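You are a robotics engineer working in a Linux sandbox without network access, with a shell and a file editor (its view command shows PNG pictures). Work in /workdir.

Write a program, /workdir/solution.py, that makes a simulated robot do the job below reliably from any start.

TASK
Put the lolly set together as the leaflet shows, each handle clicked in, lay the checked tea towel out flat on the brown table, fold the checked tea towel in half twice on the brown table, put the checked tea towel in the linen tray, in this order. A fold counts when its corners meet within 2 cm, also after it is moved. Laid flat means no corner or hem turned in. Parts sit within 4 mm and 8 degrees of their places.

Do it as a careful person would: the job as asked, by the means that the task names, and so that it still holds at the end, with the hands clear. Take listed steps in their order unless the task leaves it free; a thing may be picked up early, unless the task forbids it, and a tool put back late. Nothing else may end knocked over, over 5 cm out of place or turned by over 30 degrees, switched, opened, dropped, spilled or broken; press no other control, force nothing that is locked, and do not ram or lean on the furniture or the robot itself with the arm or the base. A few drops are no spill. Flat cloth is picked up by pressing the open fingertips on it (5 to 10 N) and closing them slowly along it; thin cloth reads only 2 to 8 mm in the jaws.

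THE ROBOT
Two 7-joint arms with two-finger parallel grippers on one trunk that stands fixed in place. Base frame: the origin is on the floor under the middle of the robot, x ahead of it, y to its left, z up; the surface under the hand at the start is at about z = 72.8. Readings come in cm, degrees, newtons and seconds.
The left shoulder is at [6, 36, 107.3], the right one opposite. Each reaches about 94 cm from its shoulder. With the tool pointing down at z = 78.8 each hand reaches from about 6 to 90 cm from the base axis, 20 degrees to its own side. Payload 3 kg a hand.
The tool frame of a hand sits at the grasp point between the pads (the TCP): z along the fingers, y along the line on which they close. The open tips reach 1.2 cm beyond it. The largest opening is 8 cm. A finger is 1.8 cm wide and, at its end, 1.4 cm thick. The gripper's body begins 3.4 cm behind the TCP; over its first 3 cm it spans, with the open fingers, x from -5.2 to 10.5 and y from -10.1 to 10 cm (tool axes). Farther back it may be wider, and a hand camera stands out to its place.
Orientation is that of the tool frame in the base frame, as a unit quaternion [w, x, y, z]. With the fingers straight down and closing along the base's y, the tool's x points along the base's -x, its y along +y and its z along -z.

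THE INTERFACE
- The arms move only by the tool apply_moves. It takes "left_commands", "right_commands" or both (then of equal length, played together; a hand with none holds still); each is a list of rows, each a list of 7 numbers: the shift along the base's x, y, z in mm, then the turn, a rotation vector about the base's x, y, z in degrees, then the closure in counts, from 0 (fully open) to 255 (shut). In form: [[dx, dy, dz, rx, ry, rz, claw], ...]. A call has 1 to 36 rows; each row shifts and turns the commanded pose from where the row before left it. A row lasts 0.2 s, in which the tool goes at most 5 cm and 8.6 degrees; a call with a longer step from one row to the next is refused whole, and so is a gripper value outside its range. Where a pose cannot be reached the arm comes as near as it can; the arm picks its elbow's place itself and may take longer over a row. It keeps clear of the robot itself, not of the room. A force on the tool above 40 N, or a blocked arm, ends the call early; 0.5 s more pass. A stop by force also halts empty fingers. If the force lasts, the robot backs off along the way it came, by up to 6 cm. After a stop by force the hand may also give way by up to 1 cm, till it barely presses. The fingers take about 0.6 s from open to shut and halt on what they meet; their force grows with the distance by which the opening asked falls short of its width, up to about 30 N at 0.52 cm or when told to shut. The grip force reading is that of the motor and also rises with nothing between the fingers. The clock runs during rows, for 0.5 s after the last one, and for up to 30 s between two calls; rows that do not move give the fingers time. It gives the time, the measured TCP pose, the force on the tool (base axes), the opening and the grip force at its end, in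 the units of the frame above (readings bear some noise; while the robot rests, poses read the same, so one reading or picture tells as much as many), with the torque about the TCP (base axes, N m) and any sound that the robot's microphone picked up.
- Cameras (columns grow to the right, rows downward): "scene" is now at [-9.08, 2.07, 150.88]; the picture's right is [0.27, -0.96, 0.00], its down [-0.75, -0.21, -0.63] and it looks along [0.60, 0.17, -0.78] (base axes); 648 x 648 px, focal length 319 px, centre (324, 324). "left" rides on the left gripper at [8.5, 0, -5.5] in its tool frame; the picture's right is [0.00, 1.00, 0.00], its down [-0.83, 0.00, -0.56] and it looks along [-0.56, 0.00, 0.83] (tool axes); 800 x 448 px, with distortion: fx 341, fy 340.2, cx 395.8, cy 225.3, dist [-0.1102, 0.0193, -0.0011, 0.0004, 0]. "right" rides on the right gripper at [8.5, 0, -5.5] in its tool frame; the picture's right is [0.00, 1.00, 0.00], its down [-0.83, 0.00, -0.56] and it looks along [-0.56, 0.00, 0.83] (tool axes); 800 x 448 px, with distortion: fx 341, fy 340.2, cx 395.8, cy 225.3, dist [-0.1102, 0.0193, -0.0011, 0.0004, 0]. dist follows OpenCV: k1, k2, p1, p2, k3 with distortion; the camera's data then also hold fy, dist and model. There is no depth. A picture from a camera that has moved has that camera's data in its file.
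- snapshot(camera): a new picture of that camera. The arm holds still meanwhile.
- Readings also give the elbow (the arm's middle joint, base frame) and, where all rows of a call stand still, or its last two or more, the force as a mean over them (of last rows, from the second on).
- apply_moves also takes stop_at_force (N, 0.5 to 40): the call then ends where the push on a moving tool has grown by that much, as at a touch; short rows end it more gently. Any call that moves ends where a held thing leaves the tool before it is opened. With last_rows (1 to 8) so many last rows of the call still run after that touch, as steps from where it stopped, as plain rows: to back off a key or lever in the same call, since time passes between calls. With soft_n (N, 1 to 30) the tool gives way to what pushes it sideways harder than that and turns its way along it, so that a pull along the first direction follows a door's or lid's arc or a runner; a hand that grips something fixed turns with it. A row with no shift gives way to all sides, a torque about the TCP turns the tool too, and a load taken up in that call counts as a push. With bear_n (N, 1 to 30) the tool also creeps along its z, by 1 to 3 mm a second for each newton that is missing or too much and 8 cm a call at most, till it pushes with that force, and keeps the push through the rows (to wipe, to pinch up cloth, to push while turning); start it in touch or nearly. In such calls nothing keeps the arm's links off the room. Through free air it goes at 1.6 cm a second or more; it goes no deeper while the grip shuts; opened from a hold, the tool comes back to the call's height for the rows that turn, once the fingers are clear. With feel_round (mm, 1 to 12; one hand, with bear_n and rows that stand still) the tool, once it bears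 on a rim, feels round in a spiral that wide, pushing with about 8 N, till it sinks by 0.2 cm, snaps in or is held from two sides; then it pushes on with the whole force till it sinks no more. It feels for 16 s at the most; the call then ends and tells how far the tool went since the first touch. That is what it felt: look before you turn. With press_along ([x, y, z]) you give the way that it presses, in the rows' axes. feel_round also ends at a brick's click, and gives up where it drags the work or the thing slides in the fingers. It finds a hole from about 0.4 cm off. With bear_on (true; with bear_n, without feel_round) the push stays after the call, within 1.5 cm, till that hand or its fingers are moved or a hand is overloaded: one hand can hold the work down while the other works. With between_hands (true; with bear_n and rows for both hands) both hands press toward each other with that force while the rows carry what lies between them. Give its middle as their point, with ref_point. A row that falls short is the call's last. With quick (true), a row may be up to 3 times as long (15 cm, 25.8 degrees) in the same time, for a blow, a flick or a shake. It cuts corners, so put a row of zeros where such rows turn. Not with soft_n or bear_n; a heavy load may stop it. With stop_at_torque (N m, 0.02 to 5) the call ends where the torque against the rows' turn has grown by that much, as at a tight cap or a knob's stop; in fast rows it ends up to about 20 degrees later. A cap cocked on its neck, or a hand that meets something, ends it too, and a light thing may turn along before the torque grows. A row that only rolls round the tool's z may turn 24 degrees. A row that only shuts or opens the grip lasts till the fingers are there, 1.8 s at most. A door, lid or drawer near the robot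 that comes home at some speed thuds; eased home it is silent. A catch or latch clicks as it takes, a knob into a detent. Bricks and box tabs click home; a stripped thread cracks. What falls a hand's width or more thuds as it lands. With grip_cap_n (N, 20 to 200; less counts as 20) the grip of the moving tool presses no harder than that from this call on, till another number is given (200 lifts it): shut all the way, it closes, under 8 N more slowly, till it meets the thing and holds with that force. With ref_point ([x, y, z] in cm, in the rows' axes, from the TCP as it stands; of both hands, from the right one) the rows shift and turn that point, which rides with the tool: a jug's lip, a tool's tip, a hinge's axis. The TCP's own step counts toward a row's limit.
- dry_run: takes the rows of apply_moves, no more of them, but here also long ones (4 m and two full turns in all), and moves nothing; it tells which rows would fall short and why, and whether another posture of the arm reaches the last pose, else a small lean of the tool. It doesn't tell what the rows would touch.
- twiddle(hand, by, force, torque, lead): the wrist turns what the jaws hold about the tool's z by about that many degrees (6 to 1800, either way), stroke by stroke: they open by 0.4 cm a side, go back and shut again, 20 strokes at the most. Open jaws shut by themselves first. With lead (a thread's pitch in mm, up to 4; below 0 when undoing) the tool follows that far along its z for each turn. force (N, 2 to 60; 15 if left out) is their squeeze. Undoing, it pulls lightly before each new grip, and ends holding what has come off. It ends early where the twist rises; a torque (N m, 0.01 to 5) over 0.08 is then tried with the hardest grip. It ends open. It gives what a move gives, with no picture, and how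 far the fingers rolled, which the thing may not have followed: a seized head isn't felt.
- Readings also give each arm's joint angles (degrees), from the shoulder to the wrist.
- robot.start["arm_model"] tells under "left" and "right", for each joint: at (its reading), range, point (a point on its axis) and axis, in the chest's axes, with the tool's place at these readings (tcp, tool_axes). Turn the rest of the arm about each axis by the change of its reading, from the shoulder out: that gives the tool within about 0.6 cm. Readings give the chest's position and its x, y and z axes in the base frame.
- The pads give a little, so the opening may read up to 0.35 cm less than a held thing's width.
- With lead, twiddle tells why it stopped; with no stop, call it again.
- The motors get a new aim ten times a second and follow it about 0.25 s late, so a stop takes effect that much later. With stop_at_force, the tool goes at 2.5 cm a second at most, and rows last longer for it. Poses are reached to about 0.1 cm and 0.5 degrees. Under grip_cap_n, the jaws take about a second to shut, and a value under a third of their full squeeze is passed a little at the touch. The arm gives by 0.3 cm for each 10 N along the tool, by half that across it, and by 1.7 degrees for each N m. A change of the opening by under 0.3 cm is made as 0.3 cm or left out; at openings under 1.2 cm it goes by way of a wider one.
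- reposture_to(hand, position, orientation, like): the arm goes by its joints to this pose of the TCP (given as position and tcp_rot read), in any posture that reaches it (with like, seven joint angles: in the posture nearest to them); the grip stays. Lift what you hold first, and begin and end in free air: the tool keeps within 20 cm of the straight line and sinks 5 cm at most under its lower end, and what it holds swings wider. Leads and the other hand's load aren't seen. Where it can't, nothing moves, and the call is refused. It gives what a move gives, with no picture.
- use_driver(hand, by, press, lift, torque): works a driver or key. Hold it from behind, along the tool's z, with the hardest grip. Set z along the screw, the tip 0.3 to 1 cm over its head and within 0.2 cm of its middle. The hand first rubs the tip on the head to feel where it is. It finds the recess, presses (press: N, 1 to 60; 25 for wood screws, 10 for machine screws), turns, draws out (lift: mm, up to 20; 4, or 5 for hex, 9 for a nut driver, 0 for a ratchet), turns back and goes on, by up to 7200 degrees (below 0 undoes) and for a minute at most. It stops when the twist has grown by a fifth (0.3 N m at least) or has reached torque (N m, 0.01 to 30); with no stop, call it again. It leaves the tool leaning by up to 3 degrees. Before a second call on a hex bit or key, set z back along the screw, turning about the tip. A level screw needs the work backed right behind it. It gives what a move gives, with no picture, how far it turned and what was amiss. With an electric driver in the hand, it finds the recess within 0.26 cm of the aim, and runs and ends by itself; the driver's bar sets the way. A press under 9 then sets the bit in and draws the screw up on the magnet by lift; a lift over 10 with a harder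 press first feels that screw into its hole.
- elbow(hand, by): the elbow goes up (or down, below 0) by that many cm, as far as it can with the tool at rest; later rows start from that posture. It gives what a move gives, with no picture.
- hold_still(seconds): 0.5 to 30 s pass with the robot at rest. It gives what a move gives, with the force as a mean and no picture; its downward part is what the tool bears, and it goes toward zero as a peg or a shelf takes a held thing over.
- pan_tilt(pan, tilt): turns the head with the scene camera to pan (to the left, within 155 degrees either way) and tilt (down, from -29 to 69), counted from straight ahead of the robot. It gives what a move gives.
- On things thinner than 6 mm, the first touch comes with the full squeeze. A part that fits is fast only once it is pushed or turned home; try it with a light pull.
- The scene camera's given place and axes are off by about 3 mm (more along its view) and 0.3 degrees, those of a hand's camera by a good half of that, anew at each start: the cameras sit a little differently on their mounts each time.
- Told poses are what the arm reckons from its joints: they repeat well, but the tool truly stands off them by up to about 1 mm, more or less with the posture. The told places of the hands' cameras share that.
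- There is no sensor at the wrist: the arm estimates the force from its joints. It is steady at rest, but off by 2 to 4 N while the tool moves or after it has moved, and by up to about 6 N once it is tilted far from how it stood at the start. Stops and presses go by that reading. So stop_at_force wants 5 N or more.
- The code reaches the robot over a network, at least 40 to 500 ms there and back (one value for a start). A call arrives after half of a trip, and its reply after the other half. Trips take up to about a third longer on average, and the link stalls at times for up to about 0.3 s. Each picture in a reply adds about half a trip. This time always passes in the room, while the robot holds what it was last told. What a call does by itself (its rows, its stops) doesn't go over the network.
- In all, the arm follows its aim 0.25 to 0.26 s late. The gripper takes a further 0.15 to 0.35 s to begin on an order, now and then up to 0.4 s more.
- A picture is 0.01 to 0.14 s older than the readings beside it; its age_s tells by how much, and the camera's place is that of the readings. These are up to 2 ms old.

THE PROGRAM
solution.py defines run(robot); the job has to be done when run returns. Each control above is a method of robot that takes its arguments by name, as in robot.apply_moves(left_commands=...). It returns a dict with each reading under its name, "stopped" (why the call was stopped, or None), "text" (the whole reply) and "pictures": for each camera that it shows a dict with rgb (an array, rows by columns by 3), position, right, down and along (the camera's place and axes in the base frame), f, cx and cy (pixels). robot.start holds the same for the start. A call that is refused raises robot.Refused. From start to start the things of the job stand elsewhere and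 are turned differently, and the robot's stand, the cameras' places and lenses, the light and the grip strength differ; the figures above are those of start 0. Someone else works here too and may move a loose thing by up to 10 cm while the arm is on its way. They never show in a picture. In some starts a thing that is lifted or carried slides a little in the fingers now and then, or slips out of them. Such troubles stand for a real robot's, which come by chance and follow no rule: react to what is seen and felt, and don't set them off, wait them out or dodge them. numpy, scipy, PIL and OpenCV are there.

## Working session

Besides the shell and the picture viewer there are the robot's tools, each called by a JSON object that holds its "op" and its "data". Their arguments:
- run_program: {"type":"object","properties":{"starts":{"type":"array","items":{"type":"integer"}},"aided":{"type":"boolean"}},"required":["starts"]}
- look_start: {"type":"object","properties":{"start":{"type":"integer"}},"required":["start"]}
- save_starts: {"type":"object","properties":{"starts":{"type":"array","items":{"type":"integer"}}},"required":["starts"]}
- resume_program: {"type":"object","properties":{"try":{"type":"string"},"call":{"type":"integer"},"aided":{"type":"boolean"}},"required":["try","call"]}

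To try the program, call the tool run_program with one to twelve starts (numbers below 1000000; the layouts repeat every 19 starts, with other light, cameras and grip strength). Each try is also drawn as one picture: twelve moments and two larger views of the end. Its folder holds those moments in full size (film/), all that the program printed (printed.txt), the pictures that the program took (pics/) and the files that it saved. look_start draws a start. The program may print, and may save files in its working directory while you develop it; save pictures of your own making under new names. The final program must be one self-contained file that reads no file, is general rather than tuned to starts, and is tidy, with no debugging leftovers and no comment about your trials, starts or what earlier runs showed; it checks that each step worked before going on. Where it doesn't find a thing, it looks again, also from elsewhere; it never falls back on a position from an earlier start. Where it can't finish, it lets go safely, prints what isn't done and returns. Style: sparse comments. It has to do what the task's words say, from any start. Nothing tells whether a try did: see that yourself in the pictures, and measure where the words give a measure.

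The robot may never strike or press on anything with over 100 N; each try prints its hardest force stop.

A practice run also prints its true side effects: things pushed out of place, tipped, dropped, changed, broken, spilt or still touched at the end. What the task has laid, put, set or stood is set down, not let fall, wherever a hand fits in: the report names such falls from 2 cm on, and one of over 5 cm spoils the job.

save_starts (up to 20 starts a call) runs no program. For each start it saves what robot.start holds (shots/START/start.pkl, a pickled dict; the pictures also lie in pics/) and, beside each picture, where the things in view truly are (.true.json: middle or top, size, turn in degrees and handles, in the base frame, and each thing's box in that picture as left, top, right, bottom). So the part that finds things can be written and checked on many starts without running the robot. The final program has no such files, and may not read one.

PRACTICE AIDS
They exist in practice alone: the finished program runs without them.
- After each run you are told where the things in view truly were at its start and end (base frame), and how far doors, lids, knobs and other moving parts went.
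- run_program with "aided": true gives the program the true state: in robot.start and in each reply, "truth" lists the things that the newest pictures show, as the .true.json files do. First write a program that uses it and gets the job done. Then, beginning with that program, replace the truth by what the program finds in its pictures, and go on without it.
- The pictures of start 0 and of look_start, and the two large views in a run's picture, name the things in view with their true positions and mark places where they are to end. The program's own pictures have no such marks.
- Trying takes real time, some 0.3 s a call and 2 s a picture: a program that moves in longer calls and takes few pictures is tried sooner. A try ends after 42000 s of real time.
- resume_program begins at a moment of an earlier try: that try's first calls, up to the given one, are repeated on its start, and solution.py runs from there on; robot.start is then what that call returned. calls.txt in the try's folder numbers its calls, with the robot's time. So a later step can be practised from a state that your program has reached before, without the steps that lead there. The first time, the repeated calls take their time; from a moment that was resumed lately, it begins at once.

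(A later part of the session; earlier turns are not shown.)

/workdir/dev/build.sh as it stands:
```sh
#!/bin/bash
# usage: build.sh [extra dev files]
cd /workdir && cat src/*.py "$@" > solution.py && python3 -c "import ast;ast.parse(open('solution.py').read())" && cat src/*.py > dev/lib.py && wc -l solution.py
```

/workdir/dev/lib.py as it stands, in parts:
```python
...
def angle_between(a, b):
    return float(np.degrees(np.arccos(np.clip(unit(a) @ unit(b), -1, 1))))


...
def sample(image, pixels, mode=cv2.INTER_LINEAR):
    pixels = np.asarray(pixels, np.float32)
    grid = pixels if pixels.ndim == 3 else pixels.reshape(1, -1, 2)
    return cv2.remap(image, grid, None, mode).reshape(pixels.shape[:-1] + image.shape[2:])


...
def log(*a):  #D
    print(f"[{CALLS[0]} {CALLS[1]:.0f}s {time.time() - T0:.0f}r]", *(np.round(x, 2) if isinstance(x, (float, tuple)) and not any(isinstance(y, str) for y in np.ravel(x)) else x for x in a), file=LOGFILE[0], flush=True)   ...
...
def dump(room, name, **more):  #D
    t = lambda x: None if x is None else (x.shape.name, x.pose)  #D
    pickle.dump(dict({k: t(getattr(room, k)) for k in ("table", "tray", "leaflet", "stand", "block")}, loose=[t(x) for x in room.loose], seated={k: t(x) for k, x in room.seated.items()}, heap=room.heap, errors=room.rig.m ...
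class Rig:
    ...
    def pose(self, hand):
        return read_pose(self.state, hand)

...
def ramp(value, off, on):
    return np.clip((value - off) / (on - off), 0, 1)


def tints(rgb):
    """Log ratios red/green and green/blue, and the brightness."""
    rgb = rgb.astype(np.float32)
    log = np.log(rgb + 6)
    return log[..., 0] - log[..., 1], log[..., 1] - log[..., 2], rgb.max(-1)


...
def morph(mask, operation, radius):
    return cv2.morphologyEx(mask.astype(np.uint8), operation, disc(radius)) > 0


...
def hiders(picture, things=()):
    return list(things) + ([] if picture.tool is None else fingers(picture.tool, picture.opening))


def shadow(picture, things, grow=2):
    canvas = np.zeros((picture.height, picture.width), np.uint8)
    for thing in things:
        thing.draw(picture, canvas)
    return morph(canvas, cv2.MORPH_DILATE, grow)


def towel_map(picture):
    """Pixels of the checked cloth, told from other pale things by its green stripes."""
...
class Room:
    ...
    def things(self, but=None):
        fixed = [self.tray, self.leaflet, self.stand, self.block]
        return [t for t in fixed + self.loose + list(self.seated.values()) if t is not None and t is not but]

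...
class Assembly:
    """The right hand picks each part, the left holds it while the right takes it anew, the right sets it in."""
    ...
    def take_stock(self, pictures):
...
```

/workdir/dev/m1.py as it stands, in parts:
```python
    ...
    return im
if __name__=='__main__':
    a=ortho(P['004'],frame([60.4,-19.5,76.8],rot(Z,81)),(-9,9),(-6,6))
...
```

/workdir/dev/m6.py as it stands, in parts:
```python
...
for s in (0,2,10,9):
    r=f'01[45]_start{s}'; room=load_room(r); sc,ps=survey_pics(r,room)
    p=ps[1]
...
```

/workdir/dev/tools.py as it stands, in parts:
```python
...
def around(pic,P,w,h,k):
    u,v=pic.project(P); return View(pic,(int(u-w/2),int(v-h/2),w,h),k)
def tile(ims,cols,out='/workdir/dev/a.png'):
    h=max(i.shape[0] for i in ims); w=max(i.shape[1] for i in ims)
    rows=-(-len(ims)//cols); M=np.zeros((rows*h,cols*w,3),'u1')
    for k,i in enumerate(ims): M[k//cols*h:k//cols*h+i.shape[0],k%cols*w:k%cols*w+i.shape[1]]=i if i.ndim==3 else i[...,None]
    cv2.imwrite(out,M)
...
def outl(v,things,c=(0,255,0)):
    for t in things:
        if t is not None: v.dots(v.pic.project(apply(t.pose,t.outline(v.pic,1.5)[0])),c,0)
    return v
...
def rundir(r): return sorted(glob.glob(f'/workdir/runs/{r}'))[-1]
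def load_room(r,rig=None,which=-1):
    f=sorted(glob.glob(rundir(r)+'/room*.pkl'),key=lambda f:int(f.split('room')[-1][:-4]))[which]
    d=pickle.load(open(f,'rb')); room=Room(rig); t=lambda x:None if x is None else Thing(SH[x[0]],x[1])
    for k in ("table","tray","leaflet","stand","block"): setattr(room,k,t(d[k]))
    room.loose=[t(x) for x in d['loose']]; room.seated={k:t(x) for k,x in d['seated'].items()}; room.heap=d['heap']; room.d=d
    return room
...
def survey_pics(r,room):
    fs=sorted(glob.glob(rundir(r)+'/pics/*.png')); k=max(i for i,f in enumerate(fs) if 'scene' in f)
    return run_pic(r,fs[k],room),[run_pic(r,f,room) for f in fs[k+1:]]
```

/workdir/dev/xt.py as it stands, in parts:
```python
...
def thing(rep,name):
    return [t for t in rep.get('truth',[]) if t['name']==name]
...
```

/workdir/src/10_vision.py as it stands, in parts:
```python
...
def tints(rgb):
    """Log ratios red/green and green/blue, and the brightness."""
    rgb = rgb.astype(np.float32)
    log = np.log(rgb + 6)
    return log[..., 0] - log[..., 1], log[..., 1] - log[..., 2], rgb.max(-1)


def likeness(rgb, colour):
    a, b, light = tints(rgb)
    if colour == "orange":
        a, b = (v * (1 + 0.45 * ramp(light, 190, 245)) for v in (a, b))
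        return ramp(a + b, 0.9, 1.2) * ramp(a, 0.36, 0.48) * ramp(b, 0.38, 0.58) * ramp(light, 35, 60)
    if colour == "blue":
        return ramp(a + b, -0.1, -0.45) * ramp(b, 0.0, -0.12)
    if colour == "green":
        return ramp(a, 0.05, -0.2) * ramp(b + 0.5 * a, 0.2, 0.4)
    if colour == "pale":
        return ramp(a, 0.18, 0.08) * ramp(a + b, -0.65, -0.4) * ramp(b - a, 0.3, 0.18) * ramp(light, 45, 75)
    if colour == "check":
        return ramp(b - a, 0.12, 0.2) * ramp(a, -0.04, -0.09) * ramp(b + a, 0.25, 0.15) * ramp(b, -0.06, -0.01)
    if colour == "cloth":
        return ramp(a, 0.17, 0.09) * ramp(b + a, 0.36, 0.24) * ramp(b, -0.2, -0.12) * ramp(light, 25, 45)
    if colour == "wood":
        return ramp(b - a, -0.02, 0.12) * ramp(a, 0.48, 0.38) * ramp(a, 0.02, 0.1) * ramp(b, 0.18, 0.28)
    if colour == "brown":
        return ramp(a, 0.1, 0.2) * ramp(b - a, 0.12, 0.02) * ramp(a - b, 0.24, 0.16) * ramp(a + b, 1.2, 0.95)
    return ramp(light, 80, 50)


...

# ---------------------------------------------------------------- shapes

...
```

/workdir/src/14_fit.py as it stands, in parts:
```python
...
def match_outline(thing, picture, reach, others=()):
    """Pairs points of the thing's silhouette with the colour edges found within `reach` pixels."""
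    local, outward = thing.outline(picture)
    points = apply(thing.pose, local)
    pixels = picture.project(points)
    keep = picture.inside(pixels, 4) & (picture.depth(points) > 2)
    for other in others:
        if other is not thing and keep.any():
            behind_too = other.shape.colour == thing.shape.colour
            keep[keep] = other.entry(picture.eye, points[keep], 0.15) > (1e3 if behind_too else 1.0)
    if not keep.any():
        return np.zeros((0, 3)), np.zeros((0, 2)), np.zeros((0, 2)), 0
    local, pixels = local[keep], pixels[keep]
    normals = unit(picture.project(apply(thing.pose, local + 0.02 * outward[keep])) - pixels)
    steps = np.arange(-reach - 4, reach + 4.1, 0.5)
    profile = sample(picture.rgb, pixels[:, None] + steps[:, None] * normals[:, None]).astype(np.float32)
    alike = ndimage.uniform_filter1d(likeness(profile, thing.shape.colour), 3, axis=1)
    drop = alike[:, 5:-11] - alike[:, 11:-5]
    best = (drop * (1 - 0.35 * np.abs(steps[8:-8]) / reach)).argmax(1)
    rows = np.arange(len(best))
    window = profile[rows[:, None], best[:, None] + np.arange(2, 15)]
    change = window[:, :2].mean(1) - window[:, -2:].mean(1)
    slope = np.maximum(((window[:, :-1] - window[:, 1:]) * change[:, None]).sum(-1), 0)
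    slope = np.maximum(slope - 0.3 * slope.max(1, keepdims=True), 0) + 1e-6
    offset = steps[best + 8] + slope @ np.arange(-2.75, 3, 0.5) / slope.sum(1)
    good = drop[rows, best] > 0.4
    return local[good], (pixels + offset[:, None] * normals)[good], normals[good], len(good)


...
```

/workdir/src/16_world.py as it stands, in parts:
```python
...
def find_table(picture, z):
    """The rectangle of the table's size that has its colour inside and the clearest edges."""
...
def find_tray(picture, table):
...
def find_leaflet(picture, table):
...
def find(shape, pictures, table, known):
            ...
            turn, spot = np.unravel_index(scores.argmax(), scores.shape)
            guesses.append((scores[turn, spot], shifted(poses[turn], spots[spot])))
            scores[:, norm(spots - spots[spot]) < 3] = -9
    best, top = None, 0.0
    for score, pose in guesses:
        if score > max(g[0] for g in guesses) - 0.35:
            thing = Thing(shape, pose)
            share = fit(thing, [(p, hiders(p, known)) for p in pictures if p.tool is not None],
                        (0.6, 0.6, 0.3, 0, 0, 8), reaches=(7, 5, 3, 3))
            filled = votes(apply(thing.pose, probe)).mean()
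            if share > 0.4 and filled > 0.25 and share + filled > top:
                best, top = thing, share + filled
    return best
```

View /workdir/dev/a.png

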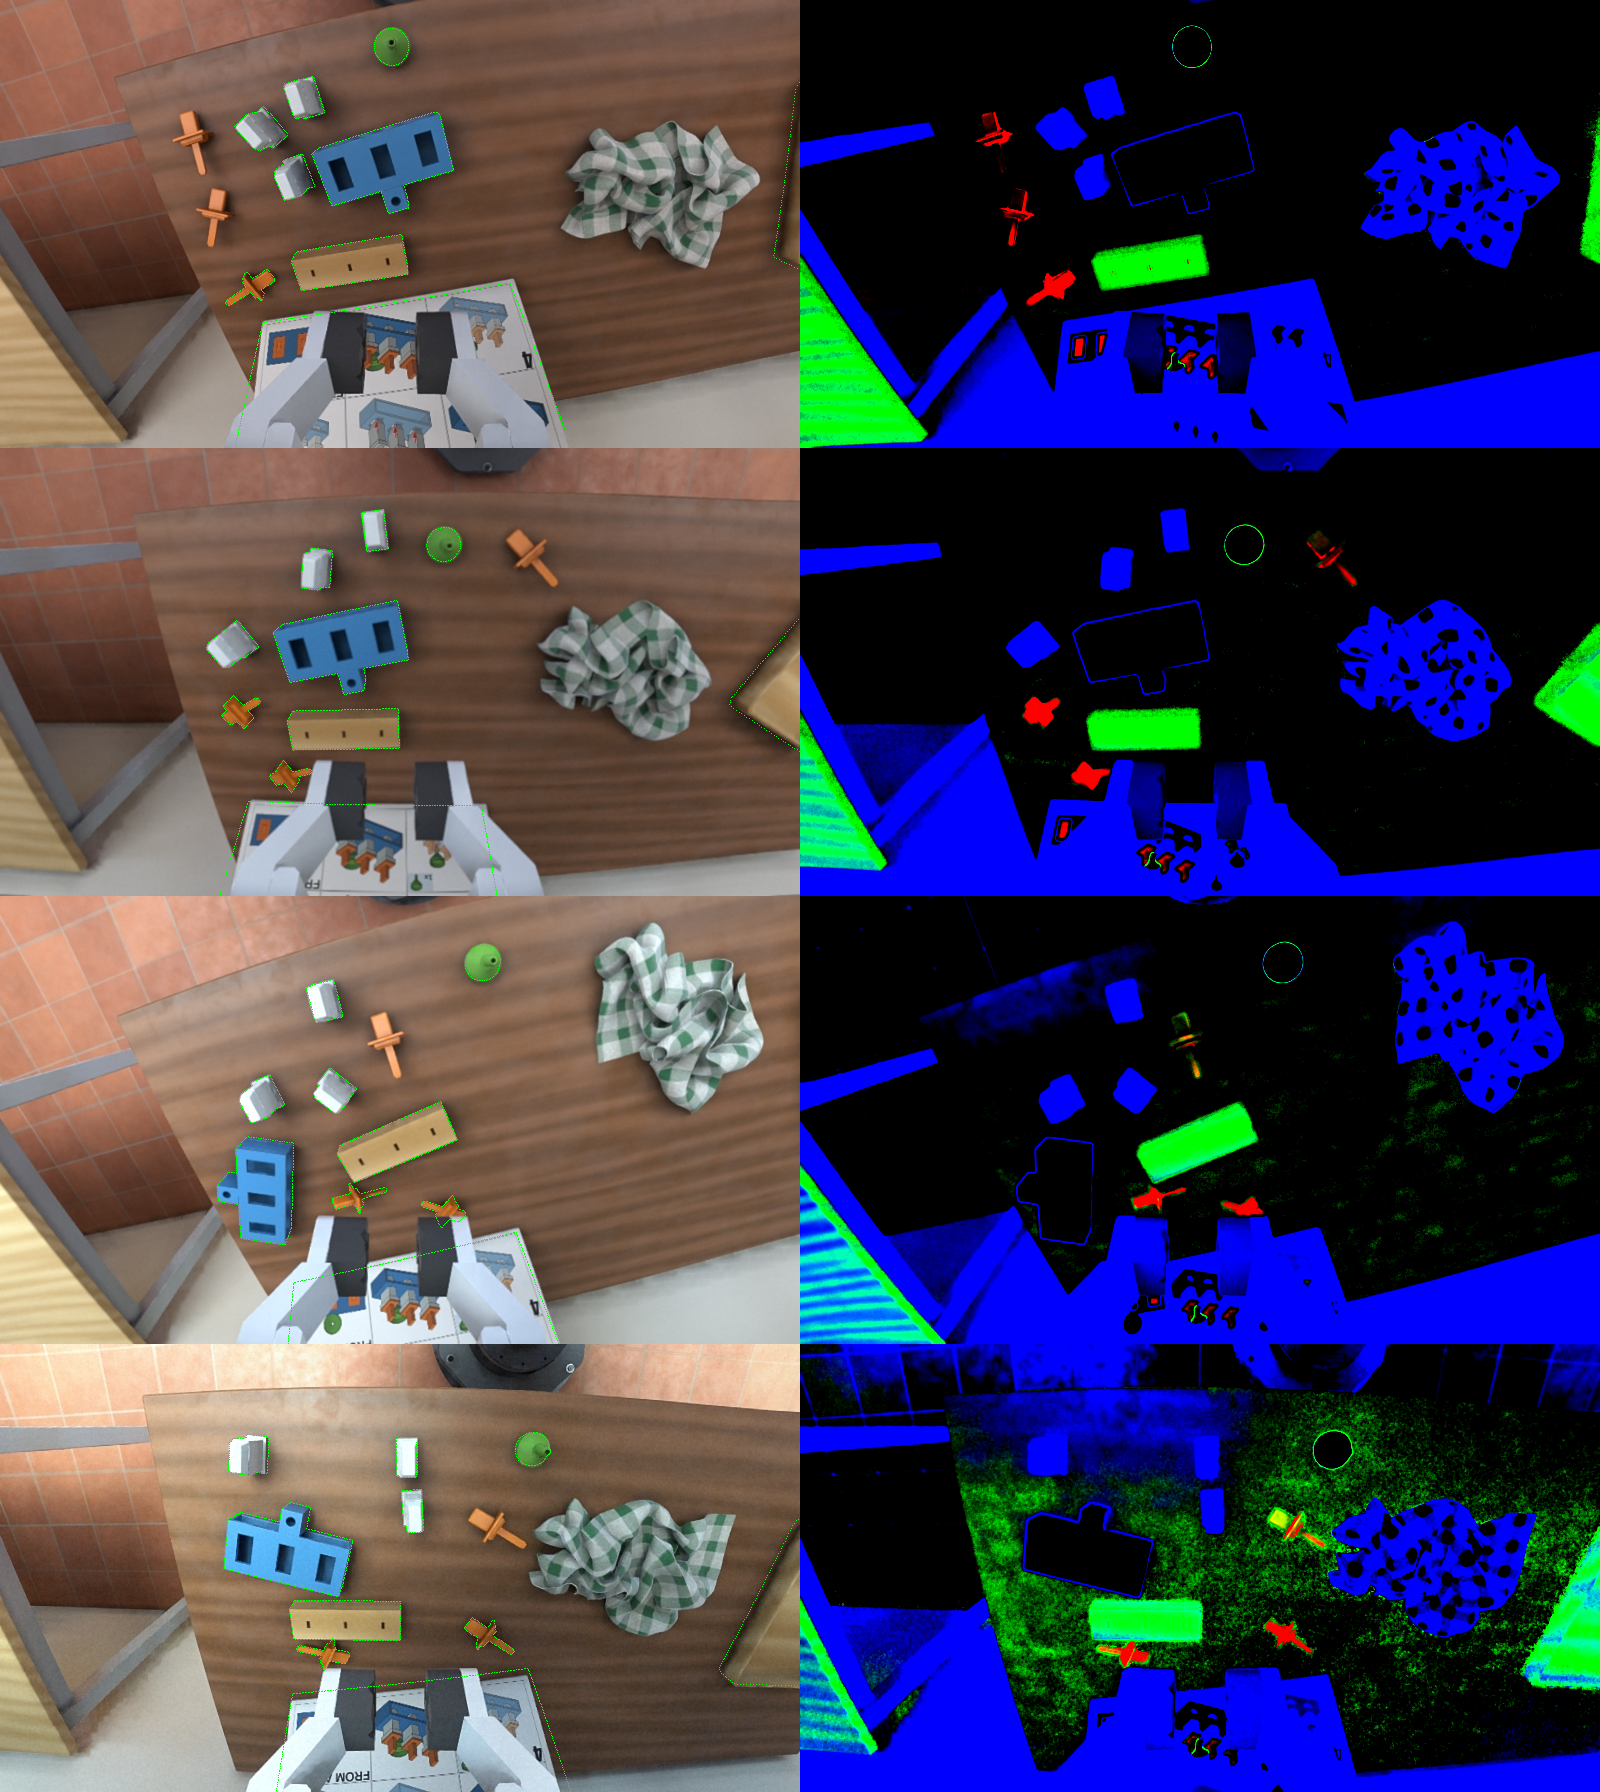

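```bash
cd /workdir/dev; cat > m7.py <<'E'
from tools import *
def ground(rgb):
    small=cv2.resize(rgb,None,fx=1/8,fy=1/8,interpolation=cv2.INTER_AREA).astype('f4')
    a,b,l=tints(small)
    w=ramp(a,0.08,0.14)*ramp(b-a,0.1,0.04)*ramp(a+b,1.0,0.85)*ramp(a-b,.2,.14)+1e-6
    lg=np.log(small+6); g=(lg*w[...,None]).sum((0,1))/w.sum()
    for s in (12,5,4):
        ww=w*np.exp(-((lg-g).mean(-1)/.4)**2)
        g=(cv2.GaussianBlur(lg*ww[...,None],(0,0),s)+.03*g)/(cv2.GaussianBlur(ww,(0,0),s)+.03)[...,None]
    return cv2.resize((np.exp(g)-6).astype('f4'),rgb.shape[1::-1])
if __name__=='__main__':
  D={};rng=np.random.default_rng(0)
  for s in range(19):
    r=f'01[45]_start{s}'; room=load_room(r); sc,ps=survey_pics(r,room)
    for p in ps[:5]+[sc]:
        g=ground(p.rgb); rgb=cv2.GaussianBlur(p.rgb,(0,0),.6)
        hid=shadow(p,hiders(p),6)|morph(towel_map(p)>.5,cv2.MORPH_DILATE,5)
        M={}
        for t in room.things(): M[t.shape.name]=M.get(t.shape.name,False)|shadow(p,[t],0)
        n=sum(morph(m,cv2.MORPH_DILATE,4).astype(int) for m in M.values())
        M={k:morph(m,cv2.MORPH_ERODE,2 if k!='tray' else 6)&(n==1) for k,m in M.items()}
        if len(room.loose)==7: M['table']=morph(shadow(p,[room.table],0),cv2.MORPH_ERODE,22)&(n==0)&~shadow(p,[room.leaflet,room.tray] if room.tray else [room.leaflet],14)
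        for k,m in M.items():
            m=m&~hid; v=np.hstack([rgb[m],g[m]])
            if len(v): D.setdefault(k,[]).append(v[rng.integers(len(v),size=1500 if k=='table' else 250)])
  D={k:np.vstack(v) for k,v in D.items()}; pickle.dump(D,open('col.pkl','wb'))
  C=dict(table=(90,90,90),handle=(0,0,255),mould=(255,255,255),block=(0,220,220),tray=(0,140,140),funnel=(0,255,0),stand=(255,100,0))
  def F(v):
    a,b,l=tints(v[:,:3]); a0,b0,l0=tints(v[:,3:])
    return dict(a=(a,-.6,1),b=(b,-.4,1.2),da=(a-a0,-.8,.8),db=(b-b0,-.6,1.),ds=(a+b-a0-b0,-1.,1.),dl=(np.log((l+6)/(l0+6)),-1,1.4),dh=(b-a-b0+a0,-.4,.6),rs=((a+b)/(a0+b0),-1,3))
  ims=[]
  for x,y in (('a','b'),('da','db'),('ds','dl'),('dh','dl'),('rs','dl'),('da','dl')):
    im=np.zeros((500,500,3),'u1')
    for k,c in C.items():
        f=F(D[k]); u,v=[np.clip((f[q][0]-f[q][1])/(f[q][2]-f[q][1])*500,0,499).astype(int) for q in (x,y)]; im[499-v,u]=c
    for q,ax in ((x,0),(y,1)):
        for t in np.arange(-1,3,.2):
            u=int((t-f[q][1])/(f[q][2]-f[q][1])*500); cv2.putText(im,f'{t:.1f}',(u-8,495) if ax==0 else (0,502-u),0,.3,(255,255,0))
    cv2.putText(im,x+' '+y,(200,15),0,.6,(255,255,0)); ims.append(im)
  tile(ims,3)
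E
python3 m7.py
```

```text
(no output)
```

View /workdir/dev/a.png

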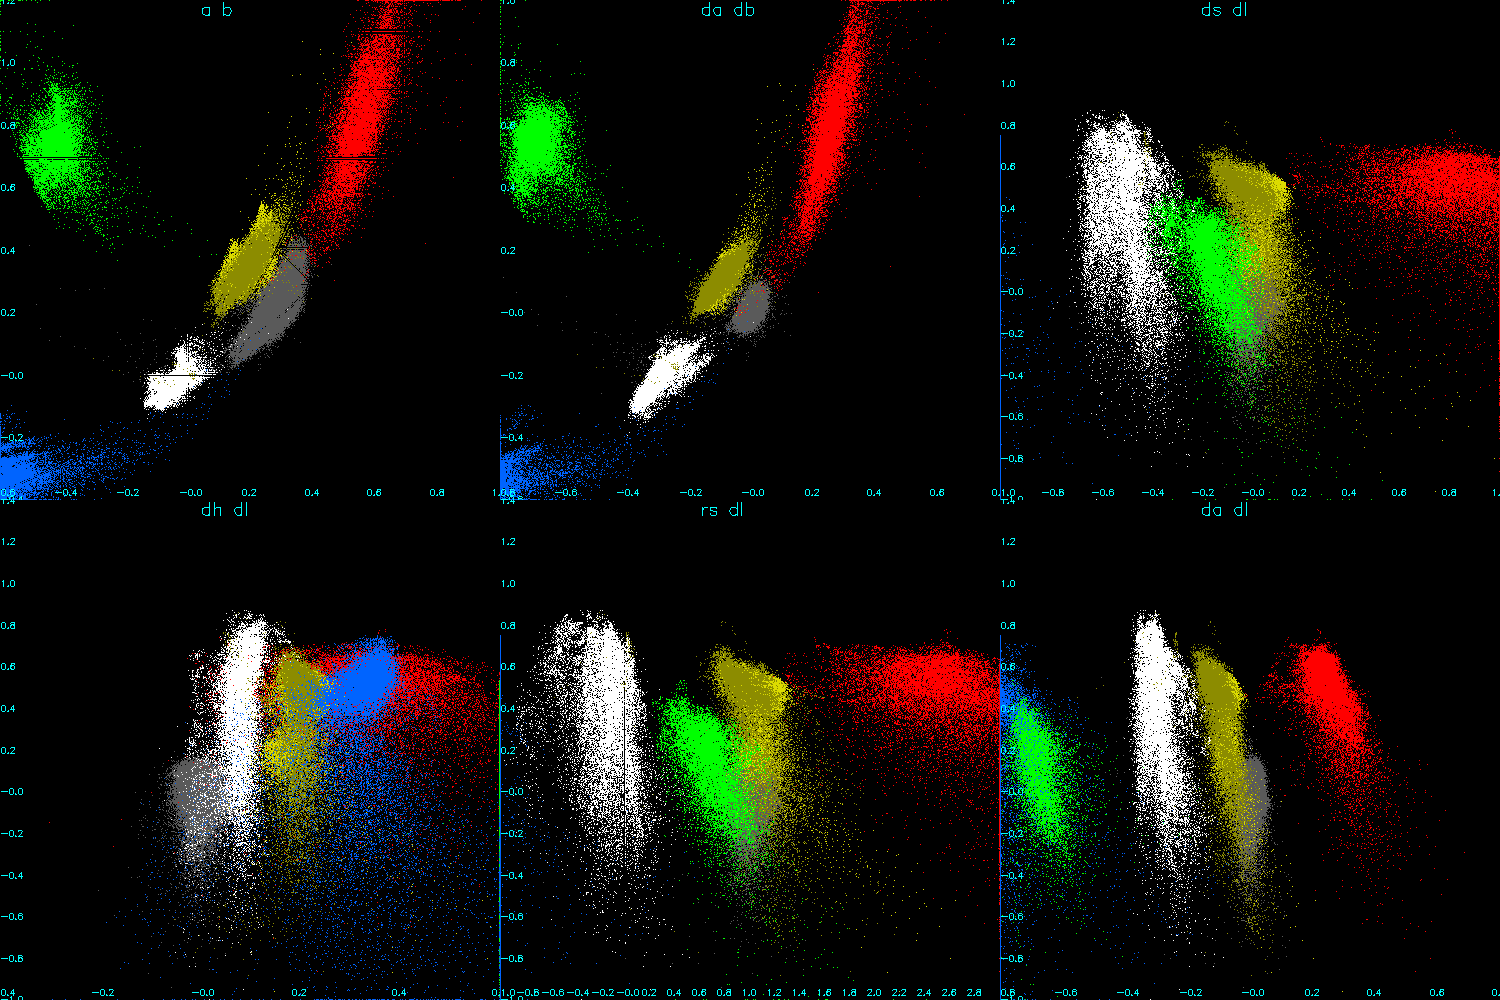

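```bash
cd /workdir && python3 - <<'E'
s=open('src/10_vision.py').read()
a=s.index('def likeness');b=s.index('# ---------------------------------------------------------------- shapes')
s=s[:a]+'''def brownness(a, b):
    return ramp(a, 0.08, 0.14) * ramp(b - a, 0.1, 0.04) * ramp(a + b, 1.0, 0.85) * ramp(a - b, 0.2, 0.14)


def backdrop(rgb):
    """The table's colour all over the picture, with its sheen and the cast of the light."""
    small = cv2.resize(rgb, None, fx=0.125, fy=0.125, interpolation=cv2.INTER_AREA).astype(np.float32)
    brown, log = brownness(*tints(small)[:2])[..., None], np.log(small + 6)
    level = ((log * brown).sum((0, 1)) + 30 * (log.mean() + [0.3, 0, -0.26])) / (brown.sum() + 30)
    for reach in (12, 5, 4):
        weight = brown * np.exp(-((log - level).mean(-1, keepdims=True) / 0.4) ** 2)
        level = ((cv2.GaussianBlur(log * weight, (0, 0), reach) + 0.03 * level)
                 / (cv2.GaussianBlur(weight, (0, 0), reach)[..., None] + 0.03))
    return cv2.resize(np.exp(level).astype(np.float32) - 6, rgb.shape[1::-1])


def colour_map(picture, colour):
    """How much each pixel looks like one of the colours of the job, from 0 to 1."""
    if colour not in picture.cache:
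        a, b, light = tints(cv2.GaussianBlur(picture.rgb, (0, 0), 0.6))
        a0, b0, light0 = tints(backdrop(picture.rgb))
        da, db, lighter = a - a0, b - b0, np.log((light + 6) / (light0 + 6))
        grey = ramp((a + b) / (a0 + b0), 0.62, 0.36) * ramp(light, 25, 45)
        picture.cache.update(
            orange=(ramp(da + db + 0.4 * np.maximum(lighter, 0), 0.28, 0.5) * ramp(da, 0.02, 0.1)
                    * ramp(db - da, -0.08, 0.0) * ramp(light, 30, 55)),
            blue=ramp(a + b, -0.2, -0.45) * ramp(b, 0.0, -0.12),
            green=ramp(a, 0.05, -0.2) * ramp(b + 0.5 * a, 0.2, 0.4),
            pale=grey * ramp(a + b, -0.6, -0.35) * ramp(b - a, 0.3, 0.18),
            check=ramp(b - a, 0.12, 0.2) * ramp(a, -0.04, -0.09) * ramp(b + a, 0.25, 0.15) * ramp(b, -0.06, -0.01),
            cloth=grey * ramp(b, -0.2, -0.12) * ramp(b, 0.5, 0.4),
            wood=ramp(db - da, 0.07, 0.13) * ramp(da, 0.12, 0.05) * ramp(db, -0.06, -0.01) * ramp(da, -0.35, -0.25),
            brown=brownness(a, b),
            black=ramp(light, 80, 50))
    return picture.cache[colour]


'''+s[b:]
s=s.replace("log = np.log(rgb + 6)\n    return log[..., 0] - log[..., 1], log[..., 1] - log[..., 2]","ln = np.log(rgb + 6)\n    return ln[..., 0] - ln[..., 1], ln[..., 1] - ln[..., 2]")
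open('src/10_vision.py','w').write(s)
s=open('src/14_fit.py').read()
s=s.replace('''    profile = sample(picture.rgb, pixels[:, None] + steps[:, None] * normals[:, None]).astype(np.float32)
    alike = ndimage.uniform_filter1d(likeness(profile, thing.shape.colour), 3, axis=1)
''','''    lines = pixels[:, None] + steps[:, None] * normals[:, None]
    profile = sample(picture.rgb, lines).astype(np.float32)
    alike = ndimage.uniform_filter1d(sample(colour_map(picture, thing.shape.colour), lines), 3, axis=1)
''')
open('src/14_fit.py','w').write(s)
s=open('src/16_world.py').read()
s=s.replace("(0.6, 0.6, 0.3, 0, 0, 8), reaches=(7, 5, 3, 3))","(0.8, 0.8, 0.3, 0, 0, 10), reaches=(9, 6, 4, 3))")
s=s.replace("                best, top = thing, share + filled\n","                best, top = thing, share + filled\n                best.score = round(share, 2), round(float(filled), 2)  #D\n")
open('src/16_world.py','w').write(s)
E
dev/build.sh; cd dev; cat > m8.py <<'E'
from tools import *
from multiprocessing import Pool
def one(s):
    r=f'01[45]_start{s}'; room=load_room(r); sc,ps=survey_pics(r,room); z=room.z
    room.table=find_table(sc,72.8); room.tray=find_tray(sc,room.table); room.leaflet=find_leaflet(sc,room.table); room.stand=None
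    A=Assembly(room); t0=time.time(); A.take_stock(ps[:3])
    class R: mount_errors=room.d['errors']; mounts=room.d['mounts']
    room.rig=R; dump(room,rundir(r)+'/room99.pkl')
    return f"{s} {len(room.loose)} {list(room.seated)} {room.z:.2f} {room.tray is not None} {room.leaflet is not None} "+" ".join(f"{t.shape.name[0]}{angle_between(t.pose[:3, 2], Z):.0f}:{t.score[0]}/{t.score[1]}" for t in [room.stand, room.block] + room.loose if t)+f" {time.time()-t0:.0f}s"
with Pool(2) as P: print('\n'.join(P.map(one,[int(a) for a in sys.argv[1:]] or range(19))))
E
OMP_NUM_THREADS=1 python3 m8.py
```

```text
1436 solution.py
0 6 [] 72.67 True True s0:0.97/1.0 b0:0.99/1.0 h106:0.93/0.95 h106:0.76/0.66 h111:0.63/0.52 m180:0.95/1.0 m180:0.85/1.0 m180:0.84/1.0 2s
1 7 [] 72.96 True True s0:0.97/1.0 b0:0.99/0.99 f180:0.71/1.0 h106:0.95/0.98 h106:0.94/0.96 h106:0.83/0.82 m180:0.95/1.0 m180:0.92/1.0 m180:0.94/1.0 3s
2 7 [] 73.13 True True s0:0.99/1.0 b0:1.0/0.99 f180:0.67/0.99 h106:0.97/1.0 h106:0.99/0.98 h106:0.94/0.92 m180:1.0/1.0 m180:0.99/1.0 m180:0.96/1.0 3s
3 6 [] 72.28 True True s0:0.98/1.0 b0:0.99/1.0 f180:0.88/0.99 h106:0.91/0.99 h106:0.92/0.96 m180:0.93/1.0 m180:0.87/1.0 m180:0.79/0.99 2s
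4 7 [] 72.22 True True s0:0.98/1.0 b0:0.98/0.99 f180:0.89/0.84 h106:0.95/0.98 h106:0.94/1.0 h106:0.94/0.92 m180:1.0/1.0 m180:0.99/1.0 m180:0.97/1.0 3s
5 7 [] 72.61 True True s0:0.98/0.99 b0:0.97/0.99 f180:0.72/1.0 h106:0.94/0.96 h106:1.0/0.51 h106:0.8/0.38 m180:1.0/1.0 m180:0.99/1.0 m180:0.99/1.0 3s
6 7 [] 73.53 True True s0:0.99/1.0 b0:1.0/1.0 f180:0.87/0.98 h106:0.97/0.98 h106:0.96/0.96 h106:0.99/0.93 m180:0.93/1.0 m180:0.89/1.0 m180:0.89/1.0 3s
7 7 [] 72.87 True True s0:0.94/1.0 b0:0.98/0.99 f180:0.57/0.99 h106:0.94/0.99 h106:0.9/0.96 h106:0.93/0.86 m180:0.99/1.0 m180:0.96/1.0 m180:0.89/1.0 3s
8 7 [] 72.20 True True s0:0.99/1.0 b0:0.96/1.0 f180:0.85/0.99 h106:0.97/1.0 h106:0.96/1.0 h106:0.95/0.99 m180:0.96/1.0 m180:0.96/1.0 m180:0.86/0.99 2s
9 7 [] 72.03 True True s0:0.97/1.0 b0:0.95/1.0 f180:0.65/0.95 h106:0.95/0.95 h106:0.92/0.93 h106:0.88/0.94 m180:0.92/1.0 m180:0.84/1.0 m180:0.77/1.0 2s
10 7 [] 72.96 True True s0:0.93/1.0 b0:1.0/1.0 f180:0.85/0.92 h106:0.99/0.72 h68:0.8/0.89 h106:0.72/0.44 m180:0.97/1.0 m180:0.95/1.0 m180:0.95/1.0 3s
11 7 [] 73.89 True True s0:0.99/1.0 b0:0.98/1.0 f180:0.63/0.97 h106:0.97/1.0 h106:0.9/0.98 h106:0.89/0.86 m180:0.99/1.0 m180:0.92/1.0 m180:0.94/1.0 2s
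12 7 [] 73.10 True True s0:0.96/1.0 b0:0.99/0.98 f180:0.9/1.0 h106:0.99/0.98 h106:0.96/1.0 h106:0.94/0.96 m180:0.96/1.0 m180:0.94/1.0 m180:0.91/1.0 3s
13 7 [] 73.04 True True s0:0.99/1.0 b0:0.99/1.0 f180:0.82/0.98 h106:0.97/0.99 h106:0.97/0.97 h106:0.91/0.91 m180:0.98/1.0 m180:0.96/1.0 m180:0.95/0.99 3s
14 7 [] 72.73 True True s0:0.99/0.99 b0:0.98/1.0 f180:0.82/0.98 h106:0.93/0.97 h106:0.94/0.96 h106:0.93/0.96 m180:0.96/0.98 m180:0.92/0.99 m180:0.86/0.96 3s
15 7 [] 72.69 True True s0:0.99/1.0 b0:1.0/1.0 f180:0.76/0.97 h106:0.95/0.97 h106:0.94/0.93 h106:0.97/0.62 m180:1.0/1.0 m180:1.0/1.0 m180:0.99/1.0 3s
16 7 [] 72.02 False True s0:0.95/1.0 b0:0.97/0.99 f180:0.53/0.93 h106:0.95/1.0 h106:0.88/0.94 h106:0.94/0.85 m180:0.94/1.0 m180:0.89/1.0 m180:0.89/0.99 3s
17 6 [] 72.86 True True s0:0.99/1.0 b0:0.96/0.97 h106:0.99/0.99 h106:0.93/0.96 h106:0.96/0.92 m180:0.96/1.0 m180:0.94/1.0 m180:0.87/1.0 2s
18 7 [] 73.17 True True s0:0.97/1.0 b0:1.0/0.99 f180:0.68/0.97 h106:0.95/0.99 h106:0.96/0.97 h106:0.9/0.95 m180:0.98/1.0 m180:0.97/1.0 m180:0.96/1.0 3s
```

```bash
cd /workdir/dev; cat > m6.py <<'E'
from tools import *
ims=[]
for s,P in ((0,[40.6,-8,74]),(17,[50,-1,74]),(16,[42.2,-14.9,74]),(0,[52,-35,74]),(3,[60.4,-46.4,74]),(10,[79,-8.2,74]),(10,[56,-2,74]),(5,[42.8,-33.3,74])):
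    r=f'01[45]_start{s}'; room=load_room(r); sc,ps=survey_pics(r,room)
    for p in ps[:3]:
        v=outl(around(p,np.array(P),88,88,1.5),room.things()); ims.append(v.im)
        rgb=p.rgb; p.rgb=(255*np.dstack([colour_map(p,'orange'),colour_map(p,'green'),towel_map(p)])).astype('u1'); ims.append(around(p,np.array(P),88,88,1.5).im)
tile(ims,12)
r='014_start16'; room=load_room(r); sc,ps=survey_pics(r,room); v=around(sc,room.table.middle,400,200,1.9).im
sc.rgb=(255*np.dstack([colour_map(sc,'orange'),colour_map(sc,'wood'),towel_map(sc)])).astype('u1')
tile([cv2.imread('a.png'),np.hstack([v,around(sc,room.table.middle,400,200,1.9).im])],1)
E
python3 m6.py
```

```text
(no output)
```

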